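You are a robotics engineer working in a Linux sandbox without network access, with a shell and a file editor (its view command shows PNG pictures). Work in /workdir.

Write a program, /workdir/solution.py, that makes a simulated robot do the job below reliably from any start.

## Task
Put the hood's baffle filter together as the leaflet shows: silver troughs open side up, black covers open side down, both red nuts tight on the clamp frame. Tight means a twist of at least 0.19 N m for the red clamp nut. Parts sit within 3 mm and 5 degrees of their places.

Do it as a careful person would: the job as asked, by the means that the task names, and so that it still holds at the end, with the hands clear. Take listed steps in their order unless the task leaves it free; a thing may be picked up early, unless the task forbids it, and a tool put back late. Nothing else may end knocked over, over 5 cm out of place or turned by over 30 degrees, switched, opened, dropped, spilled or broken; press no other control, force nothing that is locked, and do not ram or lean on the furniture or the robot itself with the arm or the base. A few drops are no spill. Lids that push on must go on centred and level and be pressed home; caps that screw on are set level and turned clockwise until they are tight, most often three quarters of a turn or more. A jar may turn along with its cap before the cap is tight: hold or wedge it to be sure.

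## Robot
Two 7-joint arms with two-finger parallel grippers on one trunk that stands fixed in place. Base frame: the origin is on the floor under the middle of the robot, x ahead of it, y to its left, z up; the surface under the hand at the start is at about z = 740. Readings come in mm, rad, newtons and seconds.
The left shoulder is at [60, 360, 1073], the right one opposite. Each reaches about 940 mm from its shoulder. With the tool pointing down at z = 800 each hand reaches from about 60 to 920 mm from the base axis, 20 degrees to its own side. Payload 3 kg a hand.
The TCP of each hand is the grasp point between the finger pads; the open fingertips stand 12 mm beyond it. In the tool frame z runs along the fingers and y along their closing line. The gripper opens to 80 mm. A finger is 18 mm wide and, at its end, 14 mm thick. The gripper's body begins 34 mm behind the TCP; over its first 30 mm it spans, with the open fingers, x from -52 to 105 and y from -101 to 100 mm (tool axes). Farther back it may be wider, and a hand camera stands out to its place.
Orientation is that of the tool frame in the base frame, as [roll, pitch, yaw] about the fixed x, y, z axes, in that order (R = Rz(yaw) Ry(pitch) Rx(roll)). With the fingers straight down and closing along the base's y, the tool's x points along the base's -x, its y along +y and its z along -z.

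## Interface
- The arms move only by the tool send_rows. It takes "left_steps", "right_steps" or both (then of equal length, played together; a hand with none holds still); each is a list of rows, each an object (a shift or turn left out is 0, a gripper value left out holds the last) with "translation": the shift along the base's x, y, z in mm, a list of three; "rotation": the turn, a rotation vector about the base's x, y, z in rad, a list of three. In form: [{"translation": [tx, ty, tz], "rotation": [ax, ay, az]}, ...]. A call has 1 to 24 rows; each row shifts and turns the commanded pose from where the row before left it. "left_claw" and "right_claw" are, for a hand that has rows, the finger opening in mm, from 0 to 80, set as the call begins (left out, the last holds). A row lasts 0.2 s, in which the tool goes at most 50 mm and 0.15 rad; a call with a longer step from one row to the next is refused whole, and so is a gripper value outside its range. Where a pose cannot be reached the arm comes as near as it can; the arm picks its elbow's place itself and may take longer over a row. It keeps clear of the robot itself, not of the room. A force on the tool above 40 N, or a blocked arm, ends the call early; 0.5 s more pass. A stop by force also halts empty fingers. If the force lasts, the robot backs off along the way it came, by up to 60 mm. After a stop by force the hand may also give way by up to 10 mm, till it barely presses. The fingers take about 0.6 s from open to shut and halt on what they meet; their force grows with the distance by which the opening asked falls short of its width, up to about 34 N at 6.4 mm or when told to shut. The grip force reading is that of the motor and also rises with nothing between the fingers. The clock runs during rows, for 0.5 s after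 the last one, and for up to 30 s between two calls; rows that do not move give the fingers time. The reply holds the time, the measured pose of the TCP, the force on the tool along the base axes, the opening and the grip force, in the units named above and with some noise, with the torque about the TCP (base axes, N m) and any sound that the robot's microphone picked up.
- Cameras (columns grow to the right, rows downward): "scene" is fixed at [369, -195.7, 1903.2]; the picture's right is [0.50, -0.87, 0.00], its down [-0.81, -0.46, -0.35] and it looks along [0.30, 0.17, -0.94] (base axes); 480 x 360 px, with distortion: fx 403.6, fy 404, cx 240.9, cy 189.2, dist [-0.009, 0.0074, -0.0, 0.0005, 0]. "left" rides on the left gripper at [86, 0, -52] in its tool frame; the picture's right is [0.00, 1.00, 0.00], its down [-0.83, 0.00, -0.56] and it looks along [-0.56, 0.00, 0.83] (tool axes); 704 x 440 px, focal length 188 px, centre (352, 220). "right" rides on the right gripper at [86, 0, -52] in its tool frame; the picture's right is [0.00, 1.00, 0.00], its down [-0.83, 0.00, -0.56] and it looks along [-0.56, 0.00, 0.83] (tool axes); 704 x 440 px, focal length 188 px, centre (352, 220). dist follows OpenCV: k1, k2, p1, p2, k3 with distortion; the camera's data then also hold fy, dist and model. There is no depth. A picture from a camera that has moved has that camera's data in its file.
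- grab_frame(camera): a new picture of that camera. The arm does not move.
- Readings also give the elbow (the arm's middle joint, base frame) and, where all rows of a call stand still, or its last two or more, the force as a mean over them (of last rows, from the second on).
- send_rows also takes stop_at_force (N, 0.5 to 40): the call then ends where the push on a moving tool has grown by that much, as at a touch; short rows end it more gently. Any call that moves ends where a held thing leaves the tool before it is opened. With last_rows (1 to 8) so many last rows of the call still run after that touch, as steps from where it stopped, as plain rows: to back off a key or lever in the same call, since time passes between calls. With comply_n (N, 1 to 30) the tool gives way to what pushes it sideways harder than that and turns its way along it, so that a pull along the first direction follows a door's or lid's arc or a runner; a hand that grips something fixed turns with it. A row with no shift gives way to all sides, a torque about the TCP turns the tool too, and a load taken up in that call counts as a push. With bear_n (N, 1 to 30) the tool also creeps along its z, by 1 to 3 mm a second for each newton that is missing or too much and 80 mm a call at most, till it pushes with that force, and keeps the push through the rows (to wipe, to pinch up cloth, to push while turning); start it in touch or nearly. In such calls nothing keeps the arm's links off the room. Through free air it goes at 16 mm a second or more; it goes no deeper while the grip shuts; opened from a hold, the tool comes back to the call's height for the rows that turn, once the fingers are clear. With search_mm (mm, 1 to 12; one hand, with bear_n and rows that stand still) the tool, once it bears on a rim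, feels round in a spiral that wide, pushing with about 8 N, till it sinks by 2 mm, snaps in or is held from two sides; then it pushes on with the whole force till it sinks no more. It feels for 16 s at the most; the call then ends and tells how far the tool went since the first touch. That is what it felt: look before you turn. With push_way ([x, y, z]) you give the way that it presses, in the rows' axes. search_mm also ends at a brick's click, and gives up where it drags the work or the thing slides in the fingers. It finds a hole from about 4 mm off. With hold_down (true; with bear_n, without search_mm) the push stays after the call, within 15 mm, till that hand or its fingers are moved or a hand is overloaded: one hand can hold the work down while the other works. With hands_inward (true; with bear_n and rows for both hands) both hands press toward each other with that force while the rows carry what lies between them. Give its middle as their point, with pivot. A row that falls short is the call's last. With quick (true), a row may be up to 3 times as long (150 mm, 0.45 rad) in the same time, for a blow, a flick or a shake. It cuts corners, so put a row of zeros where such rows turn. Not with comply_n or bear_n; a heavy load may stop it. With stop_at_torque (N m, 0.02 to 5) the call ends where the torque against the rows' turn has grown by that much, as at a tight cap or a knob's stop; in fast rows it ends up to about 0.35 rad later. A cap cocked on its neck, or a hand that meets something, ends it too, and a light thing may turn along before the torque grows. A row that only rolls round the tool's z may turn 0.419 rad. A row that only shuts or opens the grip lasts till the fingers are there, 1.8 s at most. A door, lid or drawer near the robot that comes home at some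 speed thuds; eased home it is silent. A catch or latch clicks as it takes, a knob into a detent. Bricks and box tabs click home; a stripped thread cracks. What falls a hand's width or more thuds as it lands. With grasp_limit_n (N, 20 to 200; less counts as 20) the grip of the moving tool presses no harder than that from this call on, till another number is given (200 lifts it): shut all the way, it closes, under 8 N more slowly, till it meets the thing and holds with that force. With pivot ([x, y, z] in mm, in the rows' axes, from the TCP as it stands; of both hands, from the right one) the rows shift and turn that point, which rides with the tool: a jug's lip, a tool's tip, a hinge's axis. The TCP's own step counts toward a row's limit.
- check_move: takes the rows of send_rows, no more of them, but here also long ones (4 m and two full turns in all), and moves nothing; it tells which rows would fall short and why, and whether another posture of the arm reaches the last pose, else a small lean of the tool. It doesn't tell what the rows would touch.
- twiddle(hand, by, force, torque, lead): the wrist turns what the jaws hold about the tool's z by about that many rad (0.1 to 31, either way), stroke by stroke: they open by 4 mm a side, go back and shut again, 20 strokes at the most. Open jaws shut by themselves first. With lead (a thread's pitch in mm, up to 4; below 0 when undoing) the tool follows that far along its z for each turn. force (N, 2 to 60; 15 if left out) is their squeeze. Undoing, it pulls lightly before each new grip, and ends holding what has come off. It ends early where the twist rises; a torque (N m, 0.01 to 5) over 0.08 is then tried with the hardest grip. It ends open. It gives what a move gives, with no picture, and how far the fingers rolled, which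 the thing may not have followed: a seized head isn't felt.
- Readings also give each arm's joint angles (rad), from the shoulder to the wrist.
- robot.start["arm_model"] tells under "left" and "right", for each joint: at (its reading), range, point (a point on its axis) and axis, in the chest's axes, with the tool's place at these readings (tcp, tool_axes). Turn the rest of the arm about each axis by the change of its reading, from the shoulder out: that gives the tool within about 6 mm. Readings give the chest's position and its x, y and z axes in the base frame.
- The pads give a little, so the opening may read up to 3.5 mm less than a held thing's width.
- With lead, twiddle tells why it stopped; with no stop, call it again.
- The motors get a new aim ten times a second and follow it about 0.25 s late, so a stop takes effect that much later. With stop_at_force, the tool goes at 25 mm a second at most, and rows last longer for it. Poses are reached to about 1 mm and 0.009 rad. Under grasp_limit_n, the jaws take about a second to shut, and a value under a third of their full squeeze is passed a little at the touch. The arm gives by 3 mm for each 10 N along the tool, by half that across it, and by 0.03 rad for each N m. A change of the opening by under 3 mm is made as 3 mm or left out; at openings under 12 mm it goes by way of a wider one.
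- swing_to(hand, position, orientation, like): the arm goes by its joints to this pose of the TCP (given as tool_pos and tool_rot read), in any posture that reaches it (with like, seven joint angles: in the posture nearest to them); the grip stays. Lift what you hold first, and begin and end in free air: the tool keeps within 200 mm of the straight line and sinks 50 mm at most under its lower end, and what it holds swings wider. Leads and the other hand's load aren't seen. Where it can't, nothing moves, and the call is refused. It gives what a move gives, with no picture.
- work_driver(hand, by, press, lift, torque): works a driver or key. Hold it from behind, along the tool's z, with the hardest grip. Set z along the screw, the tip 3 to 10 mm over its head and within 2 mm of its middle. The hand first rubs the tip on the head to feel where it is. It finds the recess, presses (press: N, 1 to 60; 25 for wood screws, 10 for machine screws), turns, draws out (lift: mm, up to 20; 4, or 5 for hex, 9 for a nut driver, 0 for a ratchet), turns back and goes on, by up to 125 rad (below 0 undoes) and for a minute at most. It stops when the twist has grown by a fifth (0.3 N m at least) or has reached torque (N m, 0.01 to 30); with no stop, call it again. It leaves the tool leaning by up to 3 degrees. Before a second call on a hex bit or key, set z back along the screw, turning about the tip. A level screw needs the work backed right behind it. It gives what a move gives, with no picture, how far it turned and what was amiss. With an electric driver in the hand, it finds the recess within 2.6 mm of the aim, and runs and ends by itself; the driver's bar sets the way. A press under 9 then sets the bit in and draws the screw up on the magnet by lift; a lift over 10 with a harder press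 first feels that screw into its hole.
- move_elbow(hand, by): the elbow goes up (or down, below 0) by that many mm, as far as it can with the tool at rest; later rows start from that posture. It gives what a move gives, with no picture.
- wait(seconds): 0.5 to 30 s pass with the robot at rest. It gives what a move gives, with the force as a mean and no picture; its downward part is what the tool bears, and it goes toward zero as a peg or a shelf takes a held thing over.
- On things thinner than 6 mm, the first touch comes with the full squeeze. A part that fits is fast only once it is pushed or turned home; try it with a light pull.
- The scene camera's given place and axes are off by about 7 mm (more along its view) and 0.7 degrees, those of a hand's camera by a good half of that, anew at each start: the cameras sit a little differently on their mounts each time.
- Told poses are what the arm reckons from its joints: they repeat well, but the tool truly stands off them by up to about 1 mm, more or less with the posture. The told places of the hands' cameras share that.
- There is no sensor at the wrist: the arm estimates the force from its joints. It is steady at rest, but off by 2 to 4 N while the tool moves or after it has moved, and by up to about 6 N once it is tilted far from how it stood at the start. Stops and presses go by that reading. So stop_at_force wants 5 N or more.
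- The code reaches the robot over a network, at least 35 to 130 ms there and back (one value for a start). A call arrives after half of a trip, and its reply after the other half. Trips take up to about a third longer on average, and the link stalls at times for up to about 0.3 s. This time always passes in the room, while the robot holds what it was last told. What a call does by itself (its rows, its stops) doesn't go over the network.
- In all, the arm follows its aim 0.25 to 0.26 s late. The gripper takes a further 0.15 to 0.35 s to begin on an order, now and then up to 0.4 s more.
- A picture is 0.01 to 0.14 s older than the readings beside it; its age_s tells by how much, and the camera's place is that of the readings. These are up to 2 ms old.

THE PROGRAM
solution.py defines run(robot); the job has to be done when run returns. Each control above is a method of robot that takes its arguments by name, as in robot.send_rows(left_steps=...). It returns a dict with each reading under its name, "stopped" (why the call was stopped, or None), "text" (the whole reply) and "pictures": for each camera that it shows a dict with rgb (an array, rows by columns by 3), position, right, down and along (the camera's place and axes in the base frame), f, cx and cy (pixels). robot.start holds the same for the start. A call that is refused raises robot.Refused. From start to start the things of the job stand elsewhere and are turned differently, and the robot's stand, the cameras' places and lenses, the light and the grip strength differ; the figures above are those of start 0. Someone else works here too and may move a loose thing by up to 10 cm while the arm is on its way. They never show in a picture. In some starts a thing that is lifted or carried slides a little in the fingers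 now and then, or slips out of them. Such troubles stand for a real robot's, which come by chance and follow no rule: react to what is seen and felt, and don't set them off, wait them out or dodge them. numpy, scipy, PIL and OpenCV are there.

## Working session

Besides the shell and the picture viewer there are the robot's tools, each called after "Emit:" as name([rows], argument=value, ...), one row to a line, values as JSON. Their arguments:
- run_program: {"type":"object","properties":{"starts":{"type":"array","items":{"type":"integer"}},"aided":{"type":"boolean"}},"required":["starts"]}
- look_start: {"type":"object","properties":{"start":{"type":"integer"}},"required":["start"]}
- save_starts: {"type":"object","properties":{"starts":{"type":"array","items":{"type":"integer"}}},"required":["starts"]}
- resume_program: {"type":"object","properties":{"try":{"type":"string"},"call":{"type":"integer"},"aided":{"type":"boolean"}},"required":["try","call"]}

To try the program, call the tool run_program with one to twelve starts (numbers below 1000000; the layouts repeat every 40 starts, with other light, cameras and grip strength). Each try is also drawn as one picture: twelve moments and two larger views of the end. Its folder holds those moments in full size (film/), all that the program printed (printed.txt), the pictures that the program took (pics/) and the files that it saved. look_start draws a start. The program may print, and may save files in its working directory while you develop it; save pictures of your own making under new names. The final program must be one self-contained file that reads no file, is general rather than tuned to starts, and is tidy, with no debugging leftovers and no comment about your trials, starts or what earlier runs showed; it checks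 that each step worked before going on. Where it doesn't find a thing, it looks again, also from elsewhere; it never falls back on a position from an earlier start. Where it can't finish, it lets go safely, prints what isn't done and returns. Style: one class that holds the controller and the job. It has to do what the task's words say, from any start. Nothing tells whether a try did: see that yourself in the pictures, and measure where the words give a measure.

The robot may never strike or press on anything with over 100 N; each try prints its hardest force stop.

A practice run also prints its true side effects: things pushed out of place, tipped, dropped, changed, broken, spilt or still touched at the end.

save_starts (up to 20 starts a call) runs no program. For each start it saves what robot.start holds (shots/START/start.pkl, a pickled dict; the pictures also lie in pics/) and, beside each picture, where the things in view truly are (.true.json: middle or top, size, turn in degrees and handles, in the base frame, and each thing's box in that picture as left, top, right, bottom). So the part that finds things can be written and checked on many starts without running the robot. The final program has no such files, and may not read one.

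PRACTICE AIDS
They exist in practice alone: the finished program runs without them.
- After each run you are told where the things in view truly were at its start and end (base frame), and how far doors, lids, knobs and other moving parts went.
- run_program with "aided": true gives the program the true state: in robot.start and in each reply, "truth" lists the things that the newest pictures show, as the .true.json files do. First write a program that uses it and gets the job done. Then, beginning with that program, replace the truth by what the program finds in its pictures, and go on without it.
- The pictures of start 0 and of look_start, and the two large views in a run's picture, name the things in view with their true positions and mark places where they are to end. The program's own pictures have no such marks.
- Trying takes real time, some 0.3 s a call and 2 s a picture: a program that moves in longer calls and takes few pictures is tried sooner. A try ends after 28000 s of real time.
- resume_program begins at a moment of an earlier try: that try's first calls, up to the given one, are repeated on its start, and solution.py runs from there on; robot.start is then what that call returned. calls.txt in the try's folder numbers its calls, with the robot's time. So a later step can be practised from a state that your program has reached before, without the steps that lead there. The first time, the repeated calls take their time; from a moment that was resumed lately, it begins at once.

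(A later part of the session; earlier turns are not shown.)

```bash
cd /workdir && ls && wc -l core.py && sed -n 1,330p core.py
```

```text
a.py
b.py
base.py
base2.py
cal.pkl
core.py
m1.py
m2.py
meas.py
off.py
ortho.py
pics
plantest.py
rooms.pkl
rooms.py
runs
seg.py
shots
solution.py
start0
summ.py
tr.py
v
vis.py
vt.py
1146 core.py
"""Puts the hood's baffle filter together: four troughs, three covers, the clamp frame and two nuts.

Lengths are in mm and poses are 4x4 matrices in the base frame. A part's own axes have their origin
in the middle of its underside, and x along its length.
"""
import itertools
from types import SimpleNamespace

import cv2
import numpy as np
from scipy.optimize import least_squares
from scipy.spatial.transform import Rotation


def pose(x=0.0, y=0.0, z=0.0, yaw=0.0, pitch=0.0, roll=0.0):
    """The matrix of a place and turn; arrays give a stack of them."""
    x, y, z, yaw, pitch, roll = np.broadcast_arrays(x, y, z, yaw, pitch, roll)
    T = np.zeros(x.shape + (4, 4))
    angles = np.stack([roll, pitch, yaw], -1).reshape(-1, 3)
    T[..., :3, :3] = Rotation.from_euler('xyz', angles).as_matrix().reshape(x.shape + (3, 3))
    T[..., 3] = np.stack([x, y, z, np.ones(x.shape)], -1)
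    return T


def unpack(T):
    """The six numbers that pose() takes."""
    return np.r_[T[:3, 3], Rotation.from_matrix(T[:3, :3]).as_euler('xyz')[::-1]]


def nudge(d):
    """A small step [x, y, z, about x, about y, about z] as a pose; turns count in mm at 100 mm."""
    return pose(d[0], d[1], d[2], d[5] / 100, d[4] / 100, d[3] / 100)


def inv(T):
    return np.linalg.inv(T)


def raised(T, by):
    return pose(z=by) @ T


def carry(T, points):
    """The points as a pose, or each of a stack of poses, places them."""
    return points @ np.swapaxes(T[..., :3, :3], -1, -2) + T[..., None, :3, 3]


def heading(T):
    return np.arctan2(T[1, 0], T[0, 0])


def wrap(angle, period=2 * np.pi):
    return (angle + period / 2) % period - period / 2


def longest_run(flags):
    """First and last index of the longest run of true flags."""
    steps = np.diff(np.r_[0, flags, 0].astype(int))
    first, after = np.flatnonzero(steps > 0), np.flatnonzero(steps < 0)
    k = (after - first).argmax()
    return [first[k], after[k] - 1]


def mirrored(*boxes):
    """Boxes (x0, x1, y0, y1, z0, z1) with their mirror images in x and y, as pairs of corners."""
    found = {(*sorted((sx * b[0], sx * b[1])), *sorted((sy * b[2], sy * b[3])), b[4], b[5])
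             for b in boxes for sx in (1, -1) for sy in (1, -1)}
    return np.array(sorted(found), float).reshape(-1, 3, 2).transpose(0, 2, 1)


def corners(box):
    return np.array(list(itertools.product(*box.T)))


def box_edges(boxes):
    return [(a, b) for box in boxes for a, b in itertools.combinations(corners(box), 2) if (a != b).sum() == 1]


def wire(boxes, spacing):
    """Points along the edges of the boxes."""
    return np.vstack([np.linspace(a, b, 2 + int(np.linalg.norm(b - a) / spacing)) for a, b in box_edges(boxes)])


def box_distance(boxes, points):
    """Each point's distance to the nearest box; below zero inside one."""
    out = np.maximum(boxes[:, 0] - points[:, None], points[:, None] - boxes[:, 1])
    return (np.linalg.norm(np.maximum(out, 0), axis=2) + np.minimum(out.max(2), 0)).min(1)


def shape(boxes, edges=None, rings=()):
    """A solid made of boxes, with points along its sharp edges and the edges' directions there."""
    points, ways = [], []
    for a, b in box_edges(boxes) if edges is None else edges:
        length = np.linalg.norm(b - a)
        n, way = int(length / (1.5 if length < 41 else 3)), (b - a) / length
        line = a + np.outer(np.arange(n) + 0.5, b - a) / max(n, 1)
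        if edges is None:
            beside = 0.1 * np.array([s for s in itertools.product((-1, 1), repeat=3) if s @ way > 0]) * (1 - way)
            line = line[(sum(1 * (box_distance(boxes, line + s) < 0) for s in beside) % 2 == 1) & (n > 2)]
        points += list(line)
        ways += [way] * len(line)
    for x, z, radius in rings:
        for a in np.linspace(0, 2 * np.pi, int(radius * 6), endpoint=False):
            points.append([x + radius * np.cos(a), radius * np.sin(a), z])
            ways.append([-np.sin(a), np.cos(a), 0])
    points, first = np.unique(np.round(points, 2), axis=0, return_index=True)
    size = boxes[:, 1].max(0)
    return SimpleNamespace(boxes=boxes, points=points, ways=np.array(ways)[first], size=size,
                           hull=mirrored((-size[0], size[0], -size[1], size[1], 0, size[2])))


def finger_boxes(opening):
    o = opening / 2
    return mirrored((-9, 9, o, o + 14, -8, 12), (-10, 10, o + 2, o + 20, -18, -8), (-11, 11, o + 8, o + 26, -36, -18))


TABLE = 740.0
STUD = 111.0
SHAPES = {
    'frame': shape(mirrored((102, 120, -100, 100, 0, 24.5), (-102, 102, 94, 100, 0, 24.5), (-102, 102, 64, 94, 0, 3.5),
                            (-16.2, 16.2, 81, 94, 0, 21.2), (37.8, 70.2, 81, 94, 0, 21.2),
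                            (-6, 6, 66.5, 81, 0, 13), (48, 60, 66.5, 81, 0, 13), (109, 113, -2, 2, 24.5, 40))),
    'trough': shape(mirrored((-80, 80, -18, 18, 0, 1.5), (-80, 80, 18.5, 19.9, 2, 14)),
                    mirrored((-80, 80, 20, 20, 14, 14), (-80, 80, 18.5, 18.5, 14, 14), (-80, 80, 19.9, 19.9, 2, 2),
                             (80, 80, -17, 17, 1.5, 1.5), (80, 80, -17, 17, 0, 0), (80, 80, 20, 20, 3, 14))),
    'cover': shape(mirrored((-93, 93, -18, 18, 12.5, 14), (-93, 93, 18.5, 19.9, 0, 12)),
                   mirrored((-93, 93, 19.9, 19.9, 12.2, 12.2), (-93, 93, 20, 20, 0, 0),
                            (93, 93, -17, 17, 14, 14), (93, 93, 20, 20, 0, 11))),
    'clamp': shape(mirrored((100, 120, -100, 100, 0.6, 3), (-100, 100, 82, 100, 0.6, 3), (-100, 100, -8, 8, 0.6, 3),
                            (-39, 39, -6, 6, 20, 31.5)), rings=[(-STUD, 3, 4), (STUD, 3, 4)]),
    'nut': shape(mirrored((-11.2, 11.2, -4, 4, 5, 15), (-4, 4, -11.2, 11.2, 5, 15), (-8.4, 8.4, -8.4, 8.4, 5, 15)),
                 [], rings=[(0, 15, 12), (0, 15, 2.75), (0, 5, 12)]),
}

# The places in the frame's axes, in the leaflet's order.
SEATS = ([('trough', pose(x, 0, 4, np.pi / 2)) for x in (-81, -27, 27, 81)]
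         + [('cover', pose(x, 0, 11, np.pi / 2)) for x in (-54, 54, 0)]
         + [('clamp', pose(0, 0, 25))] + [('nut', pose(x, 0, 28)) for x in (-STUD, STUD)])

# How each kind is held: the tool's turns, its shifts back and aside, how far the fingertips reach
# below the top, and the openings to come with, to expect and to let go with. Hover and checks are
# heights of the part's underside over the table on its way in; drop is the most it may fall in its guides.
HALVES = (0, np.pi)
HOLDS = {
    'trough': SimpleNamespace(turns=HALVES, backs=(10, 25, 40), sides=(-19.25, 19.25), top=14, depths=(9.5, 6.5),
                              wide=18, width=2.4, release=12, hover=28, checks=(18,), drop=9),
    'cover': SimpleNamespace(turns=HALVES, backs=(14, 28, 42), sides=(0,), top=14, depths=(10, 6.5),
                             wide=54, width=39.5, release=47, hover=28, checks=(), drop=9),
    'clamp': SimpleNamespace(turns=HALVES, backs=(12, 22), sides=(0,), top=32, depths=(14,),
                             wide=34, width=12, release=30, hover=44, checks=(36,), drop=2),
    'nut': SimpleNamespace(turns=np.arange(8) * np.pi / 4, backs=(0,), sides=(0,), top=15, depths=(12.5,),
                           wide=42, width=25, release=38, hover=45, checks=(), drop=9),
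    'frame': SimpleNamespace(turns=(-np.pi / 2, np.pi / 2), backs=(35, 70, -35), sides=(-STUD, STUD), top=24.5, depths=(6,),
                             wide=32, width=19, release=32),
}

DOWN = np.diag([-1.0, 1.0, -1.0, 1.0])
SIDE = {'left': 1, 'right': -1}
SHOULDER = {hand: np.array([60.0, 360.0 * side, 1073.0]) for hand, side in SIDE.items()}
PARK = {'left': pose(540, 370, 1230) @ DOWN, 'right': pose(540, -450, 1230) @ DOWN}
GRIPPER = wire(mirrored((-52, 52, -101, 101, -110, -34), (-60, 60, -60, 60, -290, -110)), 25)
GRIPPER = np.vstack([GRIPPER, wire([np.array([[0, -40, -100], [108, 40, -34]])], 20)])
LOOK_HEIGHT = 860.0

# How far a fit may move a pose, as for nudge().
FLAT = [5, 5, 0.01, 0.01, 0.01, 5]
FREE = [3, 3, 3, 10, 3, 3]

# The map of the table from above.
CELL = 3.0
MAP_X = np.arange(160.0, 1300.0, CELL)
MAP_Y = np.arange(-800.0, 900.0, CELL)


class Job:
    def __init__(self, robot):
        self.robot = robot
        self.state = dict(robot.start)
        self.aim = {hand: self.tool(hand) for hand in SIDE}
        self.mount = {hand: np.eye(4) for hand in SIDE}
        self.mat_green = {}
        self.mat = self.leaflet = self.frame = self.held = self.active = None
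        self.parts = []

    # ------------------------------------------------------------------ the job

    def run(self):
        try:
            self.calibrate()
            for _ in range(60):
                seat = self.next_seat()
                if seat is None:
                    break
                self.fill(seat)
        except (RuntimeError, self.robot.Refused) as trouble:
            print('Stopped:', trouble)
        try:
            self.let_go()
            self.use(None)
        except (RuntimeError, self.robot.Refused) as trouble:
            print('Could not clear the hands:', trouble)
        missing = [kind for seat, (kind, _) in enumerate(SEATS) if not self.seated(seat)]
        print('Not done: ' + ', '.join(missing) if missing else 'The baffle filter is together and both nuts are tight.')

    def seated(self, seat):
        return next((part for part in self.parts if part.seat == seat), None)

    def next_seat(self):
        return next((seat for seat in range(len(SEATS)) if not self.seated(seat)), None)

    def loose(self, kind):
        return [part for part in self.parts if part.kind == kind and part.seat is None]

    def fill(self, seat):
        """Takes one step towards filling the seat: makes room, brings a part nearer, or sets one in."""
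        kind = SEATS[seat][0]
        if not self.loose(kind):
            self.survey()
            if not self.loose(kind):
                raise RuntimeError('cannot find the next ' + kind)
        if not self.seat_hands(seat, self.frame.T):
            return self.shift_frame(seat)
        plan = self.direct_plan(seat, self.loose(kind))
        if plan:
            if self.pick(plan):
                self.set_in(plan, seat)
            return
        plan = self.relay_plan(seat)
        if plan:
            if self.pick(plan):
                self.set_down(plan.goal)
            return
        self.drag(self.drag_plan(seat))

    def calibrate(self):
        """Finds the things, and how each hand's camera sits on its mount."""
        self.survey()
        for hand in SIDE:
            for attempt in range(3):
                self.use(hand)
                views = []
                for turn in (-1.3, 0.0, 1.3):
                    self.travel(hand, self.vantage(hand, self.frame.T[:2, 3], turn + 0.2 * attempt), claw=40)
                    views.append(self.look(hand))
                frame, share = self.fit_mount(views, self.frame.T)
                if share > 0.5:
                    self.move_frame(frame)
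                    break
                self.mount[hand] = np.eye(4)
                self.survey()
            else:
                raise RuntimeError('cannot make out the frame with the %s camera' % hand)
        self.survey()

    def survey(self):
        """Looks over the whole mat from three poses of each hand and notes what lies where."""
        self.use(None)
        views = []
        for x, y, yaw in ((680, 240, 1.2), (690, 330, -1.2), (450, 300, 0.0)):
            self.glide({hand: pose(x, side * y, 1040, side * yaw) @ DOWN for hand, side in SIDE.items()}, claw=20)
            views += [self.look(hand) for hand in SIDE]
        self.glide(PARK)
        self.read_map(self.top_map(views))

    def pick(self, plan):
        """Grips the part and lifts it. False if it is not where it was or is not held."""
        hand, part, hold = plan.hand, plan.part, HOLDS[plan.part.kind]
        if not self.take_hold(plan):
            return False
        self.held = SimpleNamespace(hand=hand, part=part, T=inv(self.tool(hand)) @ part.T, origin=part.T)
        if part.kind == 'nut':
            self.held.T = self.held.T @ pose(yaw=plan.turn)
        self.glide({hand: raised(self.aim[hand], self.tallest() + 12 - part.T[2, 3])}, step=15)
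        if self.holding() and self.find_held(self.look(hand)):
            return True
        self.recover()
        return False

    def take_hold(self, plan):
        """Shuts the fingers on the part where the plan says."""
        hand, hold = plan.hand, HOLDS[plan.part.kind]
        if not self.approach(plan, hold.wide):
            return False
        if not self.lower(hand, plan.part.T @ plan.grip):
            self.grip(hand, 0)
            if abs(self.opening(hand) - hold.width) < 1.4 + 0.03 * hold.width:
                return True
            self.grip(hand, hold.wide)
        self.rise(hand)
        return False

    def approach(self, plan, opening):
        """Comes to just over the part, looking at it from high and from low. False if plans must change."""
        hand, part = plan.hand, plan.part
        self.use(hand)
        for height in (100, 36):
            before = part.T
            if height == 100:
                self.travel(hand, raised(part.T @ plan.grip, height), claw=opening)
            else:
                self.glide({hand: raised(part.T @ plan.grip, height)})
            if not self.find(self.look(hand), part):
                self.survey()
                return False
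            if self.gap(part.kind, before, part.T) > 6 or not self.can_go(hand, part.T @ plan.grip, spare=-5):
                return False
        self.settle(hand, raised(part.T @ plan.grip, 20), 0.8)
        return True

    def set_in(self, plan, seat):
        """Brings the held part over its seat, lines it up by sight and lets it in."""
        hand, part, hold = plan.hand, plan.part, HOLDS[plan.part.kind]

        def wanted(height):
            return raised(self.frame.T @ plan.seat, height - plan.seat[2, 3]) @ inv(self.held.T)

        def off(height):
            return self.gap(part.kind, part.T, wanted(height) @ self.held.T, flat=True)

        def observe(span):
            view = self.look(hand)
            return self.holding() and self.find_held(view) and self.find_frame(view, span)

        standoff = wanted(self.tallest() + 14 - TABLE) @ pose(30)
        self.travel(hand, standoff if self.can_go(hand, standoff) else standoff @ pose(-30))
        if not (self.holding() and observe(16)):
            return self.recover()
        for _ in range(3):
            last = self.release_height(part, self.frame.T @ plan.seat, inv(self.held.T))
            if last is None or not self.can_go(hand, wanted(last), spare=-8):
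```

```bash
cd /workdir && sed -n 330,680p core.py
```

```text
            if last is None or not self.can_go(hand, wanted(last), spare=-8):
                break
            self.glide({hand: wanted(self.tallest() + 14 - TABLE)}, step=25)
            self.glide({hand: wanted(hold.hover)}, step=15)
            for _ in range(5):
                self.settle(hand, wanted(hold.hover), 0.45)
                if not observe(3):
                    return self.recover()
                if off(hold.hover) < 0.6:
                    break
            if part.kind == 'nut':
                return self.screw(plan, seat)
            for height in (*hold.checks, last):
                gripped = self.held.T
                stopped = self.lower(hand, wanted(height), straight=True)
                if not observe(3):
                    return self.recover()
                if self.gap(part.kind, gripped, self.held.T) > 1.8 or (stopped and part.T[2, 3] > TABLE + height + 1.5):
                    break
            else:
                self.held = None
                self.grip(hand, hold.release)
                return self.check_seat(plan, seat)
            self.glide({hand: raised(self.aim[hand], TABLE + hold.hover + 8 - part.T[2, 3])}, step=8)
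            if not observe(6):
                break
        self.recover()

    def check_seat(self, plan, seat):
        """Looks whether the part just let go lies in its seat."""
        hand, part = plan.hand, plan.part
        self.glide({hand: raised(self.aim[hand], 25)}, step=12)
        above = pose(z=TABLE + 110 - self.aim[hand][2, 3]) @ self.aim[hand]
        self.glide({hand: above}, claw=70)
        view = self.look(hand)
        part.T = self.frame.T @ plan.seat
        if not self.find_frame(view, 8):
            return self.survey()
        place = self.frame.T @ plan.seat
        others = self.others(part)
        level, share = self.refine([view], part.kind, self.search(view, part.kind, place, others, 0.5, x=1.5, y=1.5, yaw=1), others, FLAT)
        T = self.search(view, part.kind, raised(place, 6), others, 1.5, x=3, y=3, z=7.5, pitch=9, roll=6)
        T, best = self.refine([view], part.kind, T, others, FREE)
        if self.gap(part.kind, T, place) < 3 or share > best - 0.05:
            part.T, part.seat = level, seat
        else:
            part.T = T

    def screw(self, plan, seat):
        """Sets the held nut on its stud and turns it clockwise, stroke by stroke, until it is tight."""
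        hand, nut, hold = plan.hand, plan.part, HOLDS['nut']
        stud = self.frame.T @ SEATS[seat][1]

        def sunk():
            return (self.tool(hand) @ self.held.T)[2, 3] < TABLE + 37.5

        self.lower(hand, raised(stud, 8) @ inv(self.held.T), straight=True)
        self.bear(hand, 5, rows=5)
        if not sunk():
            self.bear(hand, 5, search_mm=4)
        if not (sunk() and self.holding()):
            self.glide({hand: raised(self.aim[hand], 25)}, step=8)
            return self.recover()
        self.roll(hand, self.roll_room(hand, 1), bear_n=5)
        self.held = None
        nut.T = raised(stud, 5)
        for _ in range(14):
            self.grip(hand, hold.release)
            view = self.look(hand)
            if not self.find_on_stud(view, nut):
                break
            self.roll(hand, self.roll_room(hand, -1))
            self.settle(hand, pose(*nut.T[:2, 3], TABLE + 45.5, heading(self.tool(hand) @ DOWN)) @ DOWN, 0.9)
            self.grip(hand, 0)
            if abs(self.opening(hand) - hold.width) > 2.5:
                break
            if self.tighten(hand, nut):
                nut.seat = seat
                break
        self.grip(hand, hold.wide)
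        self.rise(hand)

    def tighten(self, hand, nut):
        """One stroke on the gripped nut. True if it has come down on the clamp and resists hard enough."""
        room = self.roll_room(hand, 1)
        if nut.T[2, 3] > TABLE + 30:
            self.roll(hand, room)
            return False
        if not self.roll(hand, room, step=0.2, stop_at_torque=0.2) or self.roll_room(hand, 1) < 0.3:
            return False
        self.roll(hand, 0.6, step=0.1)
        twist = -self.state[hand + '_wrist_torque'][2]
        self.grip(hand, HOLDS['nut'].release)
        twist = -twist - self.state[hand + '_wrist_torque'][2]
        return twist > 0.22 and self.find_on_stud(self.look(hand), nut) and nut.T[2, 3] < TABLE + 29.5

    def set_down(self, goal):
        """Lays the held part on the mat."""
        hand, part = self.held.hand, self.held.part
        self.travel(hand, raised(goal, self.tallest() + 12 - TABLE) @ inv(self.held.T))
        if not self.holding():
            return self.recover()
        self.glide({hand: raised(goal, 10) @ inv(self.held.T)}, step=15)
        self.lower(hand, raised(goal, 0.5) @ inv(self.held.T))
        self.held, part.T = None, goal
        self.grip(hand, HOLDS[part.kind].wide)
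        self.rise(hand)

    def let_go(self):
        """Lays whatever is held back where it came from."""
        if self.held and self.holding():
            hand = self.held.hand
            self.glide({hand: raised(self.aim[hand], max(0, self.tallest() + 12 - self.held.part.T[2, 3]))}, step=15)
            origin = self.held.origin
            self.set_down(pose(*origin[:2, 3], TABLE, heading(origin)))
        self.held = None

    def recover(self):
        """After a slip or a miss: frees the hand and looks at everything anew."""
        self.let_go()
        self.survey()

    def shift_frame(self, seat):
        """Slides the frame by a rail to where the hands can work on it."""
        plan = self.frame_plan(seat)
        if self.take_hold(plan):
            self.glide({plan.hand: plan.goal @ inv(self.frame.T) @ self.aim[plan.hand]}, step=8)
            self.move_frame(plan.goal)
            self.grip(plan.hand, HOLDS['frame'].release)
            self.rise(plan.hand)
            self.survey()

    def drag(self, plan):
        """Presses the shut fingertips on a part that cannot be gripped and draws it to where it can."""
        hand = plan.hand
        if self.approach(plan, 0):
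            self.lower(hand, raised(plan.part.T @ plan.grip, 1))
            self.bear(hand, 6, rows=3)
            shift = plan.goal[:3, 3] - plan.start[:3, 3]
            n = int(np.linalg.norm(shift) / 7) + 1
            self.bear(hand, 6, rows=n, shift=shift / n)
            plan.part.T = pose(*shift) @ plan.part.T
            self.rise(hand)

    # ------------------------------------------------------------------ planning

    def others(self, part):
        return [(other.kind, other.T) for other in [self.frame, *self.parts] if other is not part]

    def tallest(self):
        """The height of the highest thing that a carried part has to clear."""
        return max(carry(T, corners(SHAPES[kind].hull[0]))[:, 2].max() for kind, T in self.others(self.held and self.held.part))

    def move_frame(self, T):
        for part in self.parts:
            if part.seat is not None:
                part.T = T @ inv(self.frame.T) @ part.T
        self.frame.T = T

    @staticmethod
    def gap(kind, A, B, flat=False):
        """How far a corner of the shape lies from itself between two poses, along the second one's axes."""
        if kind == 'nut':
            return abs(A - B)[:2 if flat else 3, 3].max()
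        points = corners(SHAPES[kind].hull[0])
        return abs(carry(inv(B) @ A, points) - points)[:, :2 if flat else 3].max()

    @staticmethod
    def wrist_roll(hand, T):
        """About where the last joint stands at this pose of the tool."""
        x, y = T[:2, 3] - SHOULDER[hand][:2]
        return wrap(SIDE[hand] * (heading(T @ DOWN) - np.arctan2(y, x)) + 0.785) - 0.785

    def room(self, points):
        """How far the points keep from the walls and from the leaning leaflet."""
        x, y, z = carry(inv(self.leaflet), points).T
        leaflet = np.max([0.9 * (0.47 * z - 96 - x), abs(y) - 210, z - 265], axis=0)
        return min(leaflet.min(), self.mat.left + 5 - points[:, 1].max(), self.mat.back - points[:, 0].max())

    def can_go(self, hand, T, spare=0.0):
        """Whether the arm reaches this pose of the tool, with the hand clear of walls, leaflet and table."""
        line = T[:3, 3] - 207 * T[:3, 2] - SHOULDER[hand]
        out = line - (line @ T[:3, 2]) * T[:3, 2]
        stretch = np.linalg.norm(line - 88 * out / np.linalg.norm(out))
        if not (245 + spare < stretch < 698 - spare and T[1, 3] * SIDE[hand] > -260 + spare):
            return False
        points = carry(T, GRIPPER)
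        return (-3.2 + spare / 50 < self.wrist_roll(hand, T) < 1.75 - spare / 50
                and self.room(points) > 14 + spare and points[:, 2].min() > TABLE + 12 + spare)

    def clearance(self, points, part):
        """How far the points keep from all things but this part."""
        least = 99.0
        for kind, T in self.others(part):
            local = carry(inv(T), points)
            local = local[box_distance(SHAPES[kind].hull, local) < 30]
            if len(local):
                least = min(least, box_distance(SHAPES[kind].boxes, local).min())
        return least

    def hand_fits(self, T, opening, part, margin):
        return (self.clearance(carry(T, wire(finger_boxes(opening), 4)), part) > margin
                and self.clearance(carry(T, GRIPPER), part) > 6)

    def hulls_apart(self, part, T):
        """How far the part at T keeps from the other things that are not fixed to it, seen from above."""
        own = SHAPES[part.kind].hull
        least = 99.0
        for other in [self.frame, *self.parts]:
            if other is not part and other.seat is None and np.linalg.norm(other.T[:2, 3] - T[:2, 3]) < 340:
                hull = SHAPES[other.kind].hull
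                for A, B, a, b in ((T, other.T, own, hull), (other.T, T, hull, own)):
                    points = carry(inv(B) @ A, wire(a * [1, 1, 0], 12)) * [1, 1, 0] + [0, 0, 7]
                    least = min(least, box_distance(b, points).min())
        return least

    def lies_well(self, part, T, margin):
        """Whether the part would lie on the mat at T, apart from everything else."""
        points = carry(T, wire(SHAPES[part.kind].hull, 20))
        return (points[:, 0].min() > self.mat.near + 10 and points[:, 1].min() > self.mat.right
                and self.room(points) > min(margin, 5) and self.hulls_apart(part, T) > margin)

    @staticmethod
    def grips(kind, tilts=(0, 8, 16, -10, -20, -30)):
        """The ways to hold this kind, easiest first, as (cost, turn, pose of the tool in the part's axes)."""
        hold, ways = HOLDS[kind], []
        for turn, back, side, depth, tilt in itertools.product(hold.turns, hold.backs, hold.sides, hold.depths, np.radians(tilts)):
            height = hold.top - depth + 12 * np.cos(tilt) + 9 * abs(np.sin(tilt))
            cost = abs(back - hold.backs[0]) / 15 + 12 * abs(tilt) + hold.depths[0] - depth
            ways.append((cost, turn, pose(yaw=turn) @ pose(-back, side, height, pitch=-tilt) @ DOWN))
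        return sorted(ways, key=lambda way: way[0])

    def picks(self, parts, **how):
        """Every way in which a hand can grip one of the parts, best first."""
        plans = []
        for part, hand in itertools.product(parts, SIDE):
            on_frame = part.T[2, 3] > TABLE + 3
            for cost, turn, grip in self.grips(part.kind, **how):
                T = part.T @ grip
                if self.can_go(hand, T):
                    cost += (abs(self.wrist_roll(hand, T)) / 2 + (hand != self.active) - 20 * on_frame
                             + np.linalg.norm(T[:2, 3] - self.frame.T[:2, 3]) / 300)
                    plans.append(SimpleNamespace(hand=hand, part=part, turn=turn, grip=grip, cost=cost, margin=0 if on_frame else 2.5))
        for plan in sorted(plans, key=lambda plan: plan.cost):
            if self.hand_fits(plan.part.T @ plan.grip, HOLDS[plan.part.kind].wide, plan.part, plan.margin):
                yield plan

    def release_height(self, part, place, grip):
        """The lowest height of the part over its place at which the fingers can open, or None."""
        hold = HOLDS[part.kind]
        fingers = carry(place @ grip, wire(finger_boxes(hold.release), 2))
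        for lift in np.arange(0 if part.kind == 'clamp' else 2, hold.drop + 0.1, 0.5):
            if self.clearance(fingers + [0, 0, lift], part) > 1.3:
                return place[2, 3] + lift - TABLE
        return None

    def can_set(self, hand, kind, T, spare=0.0):
        """Whether the hand can work at this pose of the tool over a seat; over a nut it has to turn all round."""
        if kind == 'nut':
            x, y = T[:2, 3] - SHOULDER[hand][:2]
            return T[2, 2] < -0.999 and all(self.can_go(hand, pose(*T[:3, 3], np.arctan2(y, x) + SIDE[hand] * roll) @ DOWN, spare)
                                            for roll in np.linspace(-2.9, 1.5, 9))
        return self.can_go(hand, T, spare)

    def seat_hands(self, seat, frame, spare=0.0):
        """The hands that could fill the seat with the frame at this pose."""
        kind, place = SEATS[seat]
        hold = HOLDS[kind]
        grips = [pose(yaw=turn) @ pose(-hold.backs[0], side, hold.top + 3) @ DOWN for turn in HALVES for side in hold.sides]
        empty_side = [grip for grip in grips if (place @ grip)[0, 3] * (1 if place[0, 3] < 80 else -1) > -1 + min(place[0, 3], 80) * (1 if place[0, 3] < 80 else -1)]
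        return [hand for hand in SIDE if any(self.can_set(hand, kind, frame @ place @ grip, spare) for grip in empty_side)]

    def direct_plan(self, seat, parts):
        """The best way to take one of the parts straight to the seat, or None."""
        kind, place = SEATS[seat]
        hands, best = self.seat_hands(seat, self.frame.T), None
        for plan in self.picks(parts, **({'tilts': (0,)} if kind == 'nut' else {})):
            if best and plan.cost > best.cost:
                break
            for turn in HOLDS[kind].turns if plan.hand in hands else ():
                where = self.frame.T @ place @ pose(yaw=turn)
                cost = plan.cost + abs(self.wrist_roll(plan.hand, where @ plan.grip)) / 2
                if ((not best or cost < best.cost) and self.can_set(plan.hand, kind, where @ plan.grip)
                        and self.can_go(plan.hand, where @ plan.grip)
                        and self.release_height(plan.part, where, plan.grip) is not None):
                    best = SimpleNamespace(**{**vars(plan), 'cost': cost, 'seat': place @ pose(yaw=turn + plan.turn * (kind == 'nut'))})
        return best

    def would_do(self, part, T, test):
        """The result of test() if the part lay at T."""
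        real, part.T = part.T, T
        result = test()
        part.T = real
        return result

    def relay_plan(self, seat):
        """A way to carry a part to a free spot from which it can go straight to the seat, or None."""
        kind, tried = SEATS[seat][0], set()
        hands = self.seat_hands(seat, self.frame.T)
        for plan in self.picks(self.loose(kind)):
            part = plan.part
            if (id(part), plan.hand, plan.turn) in tried:
                continue
            tried.add((id(part), plan.hand, plan.turn))
            spots = [pose(x, y, TABLE, heading(part.T) + turn) for x in range(400, 760, 40) for y in range(-320, 321, 40)
                     for turn in np.radians((0,) if kind == 'nut' else (0, 45, -45, 90, -90))]
            for goal in sorted(spots, key=lambda T: np.linalg.norm(T - part.T) + 40 * abs(wrap(heading(T) - heading(part.T)))):
                if (self.can_go(plan.hand, goal @ plan.grip, 10)
                        and any(self.can_go(hand, raised(goal, 20) @ DOWN, 35) or self.can_go(hand, raised(goal, 20) @ pose(yaw=np.pi) @ DOWN, 35) for hand in hands)
                        and self.lies_well(part, goal, 28)
                        and self.would_do(part, goal, lambda: self.direct_plan(seat, [part]))):
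                    plan.goal = goal @ pose(yaw=plan.turn * (kind == 'nut'))
                    return plan
        return None

    def drag_plan(self, seat):
        """Where to press on a part and which way to draw it so that it can be gripped."""
        kind = SEATS[seat][0]
        spots = {'trough': [(x, 0, 1.5) for x in (0, -30, 30, -60, 60)], 'cover': [(x, 0, 14) for x in (0, -35, 35, -70, 70)],
                 'clamp': [(0, y, 3) for y in (-91, 91)] + [(x, y, 3) for x in (-110, 110) for y in (-40, 40)], 'nut': [(0, 0, 15)]}[kind]
        shifts = [pose(length * np.cos(way), length * np.sin(way)) for length in (40, 65, 90, 120, 150) for way in np.arange(16) * np.pi / 8]
        for margin, part in itertools.product((8, 0, -99), self.loose(kind)):
            presses = []
            for hand, (x, y, z), yaw, tilt in itertools.product(SIDE, spots, np.arange(16) * np.pi / 8, np.radians((0, 8, 15, -12, -22, -32))):
                grip = pose(x, y, z + 12 * np.cos(tilt) + 9 * abs(np.sin(tilt)), yaw, -tilt) @ DOWN
                if self.can_go(hand, part.T @ grip):
                    presses.append((np.hypot(x, y) / 30 + 5 * abs(tilt) + abs(self.wrist_roll(hand, part.T @ grip)) / 2, hand, grip))
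            presses = [press for press in sorted(presses, key=lambda press: press[0])[:40] if self.hand_fits(part.T @ press[2], 0, part, 3)]
            for shift in shifts if presses else ():
                goal, short = shift @ part.T, pose(*0.7 * shift[:2, 3]) @ part.T
                fit = [press for press in presses if self.can_go(press[1], goal @ press[2])]
                if (fit and all(self.lies_well(part, T, margin) for T in (goal, pose(*0.4 * shift[:2, 3]) @ part.T))
                        and self.would_do(part, short, lambda: any(self.picks([part])))):
                    return SimpleNamespace(hand=fit[0][1], part=part, grip=fit[0][2], start=part.T, goal=goal)
        raise RuntimeError('cannot get at the next ' + kind)

    def frame_plan(self, seat):
        """A grip on a rail and a short way for the frame that brings this seat, and if possible all, within reach."""
        frame, options = self.frame, []
        for x, y in itertools.product(range(-200, 61, 20), range(-180, 181, 20)):
            goal = pose(x, y) @ frame.T
            if self.seat_hands(seat, goal, 10):
                later = sum(not self.seat_hands(other, goal, 10) for other in range(seat, len(SEATS)))
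                apart = min(self.hulls_apart(frame, pose(x * k, y * k) @ frame.T) for k in (0.5, 1))
                options.append((np.hypot(x, y) + 60 * later + 40 * max(0, 14 - apart) + 1000 * (apart < 3), goal))
        plans = list(self.picks([frame], tilts=(0,)))
        for _, goal in sorted(options, key=lambda option: option[0]):
            for plan in plans:
                if self.can_go(plan.hand, goal @ plan.grip) and self.lies_well(frame, goal, -99):
                    plan.goal = goal
                    return plan
```

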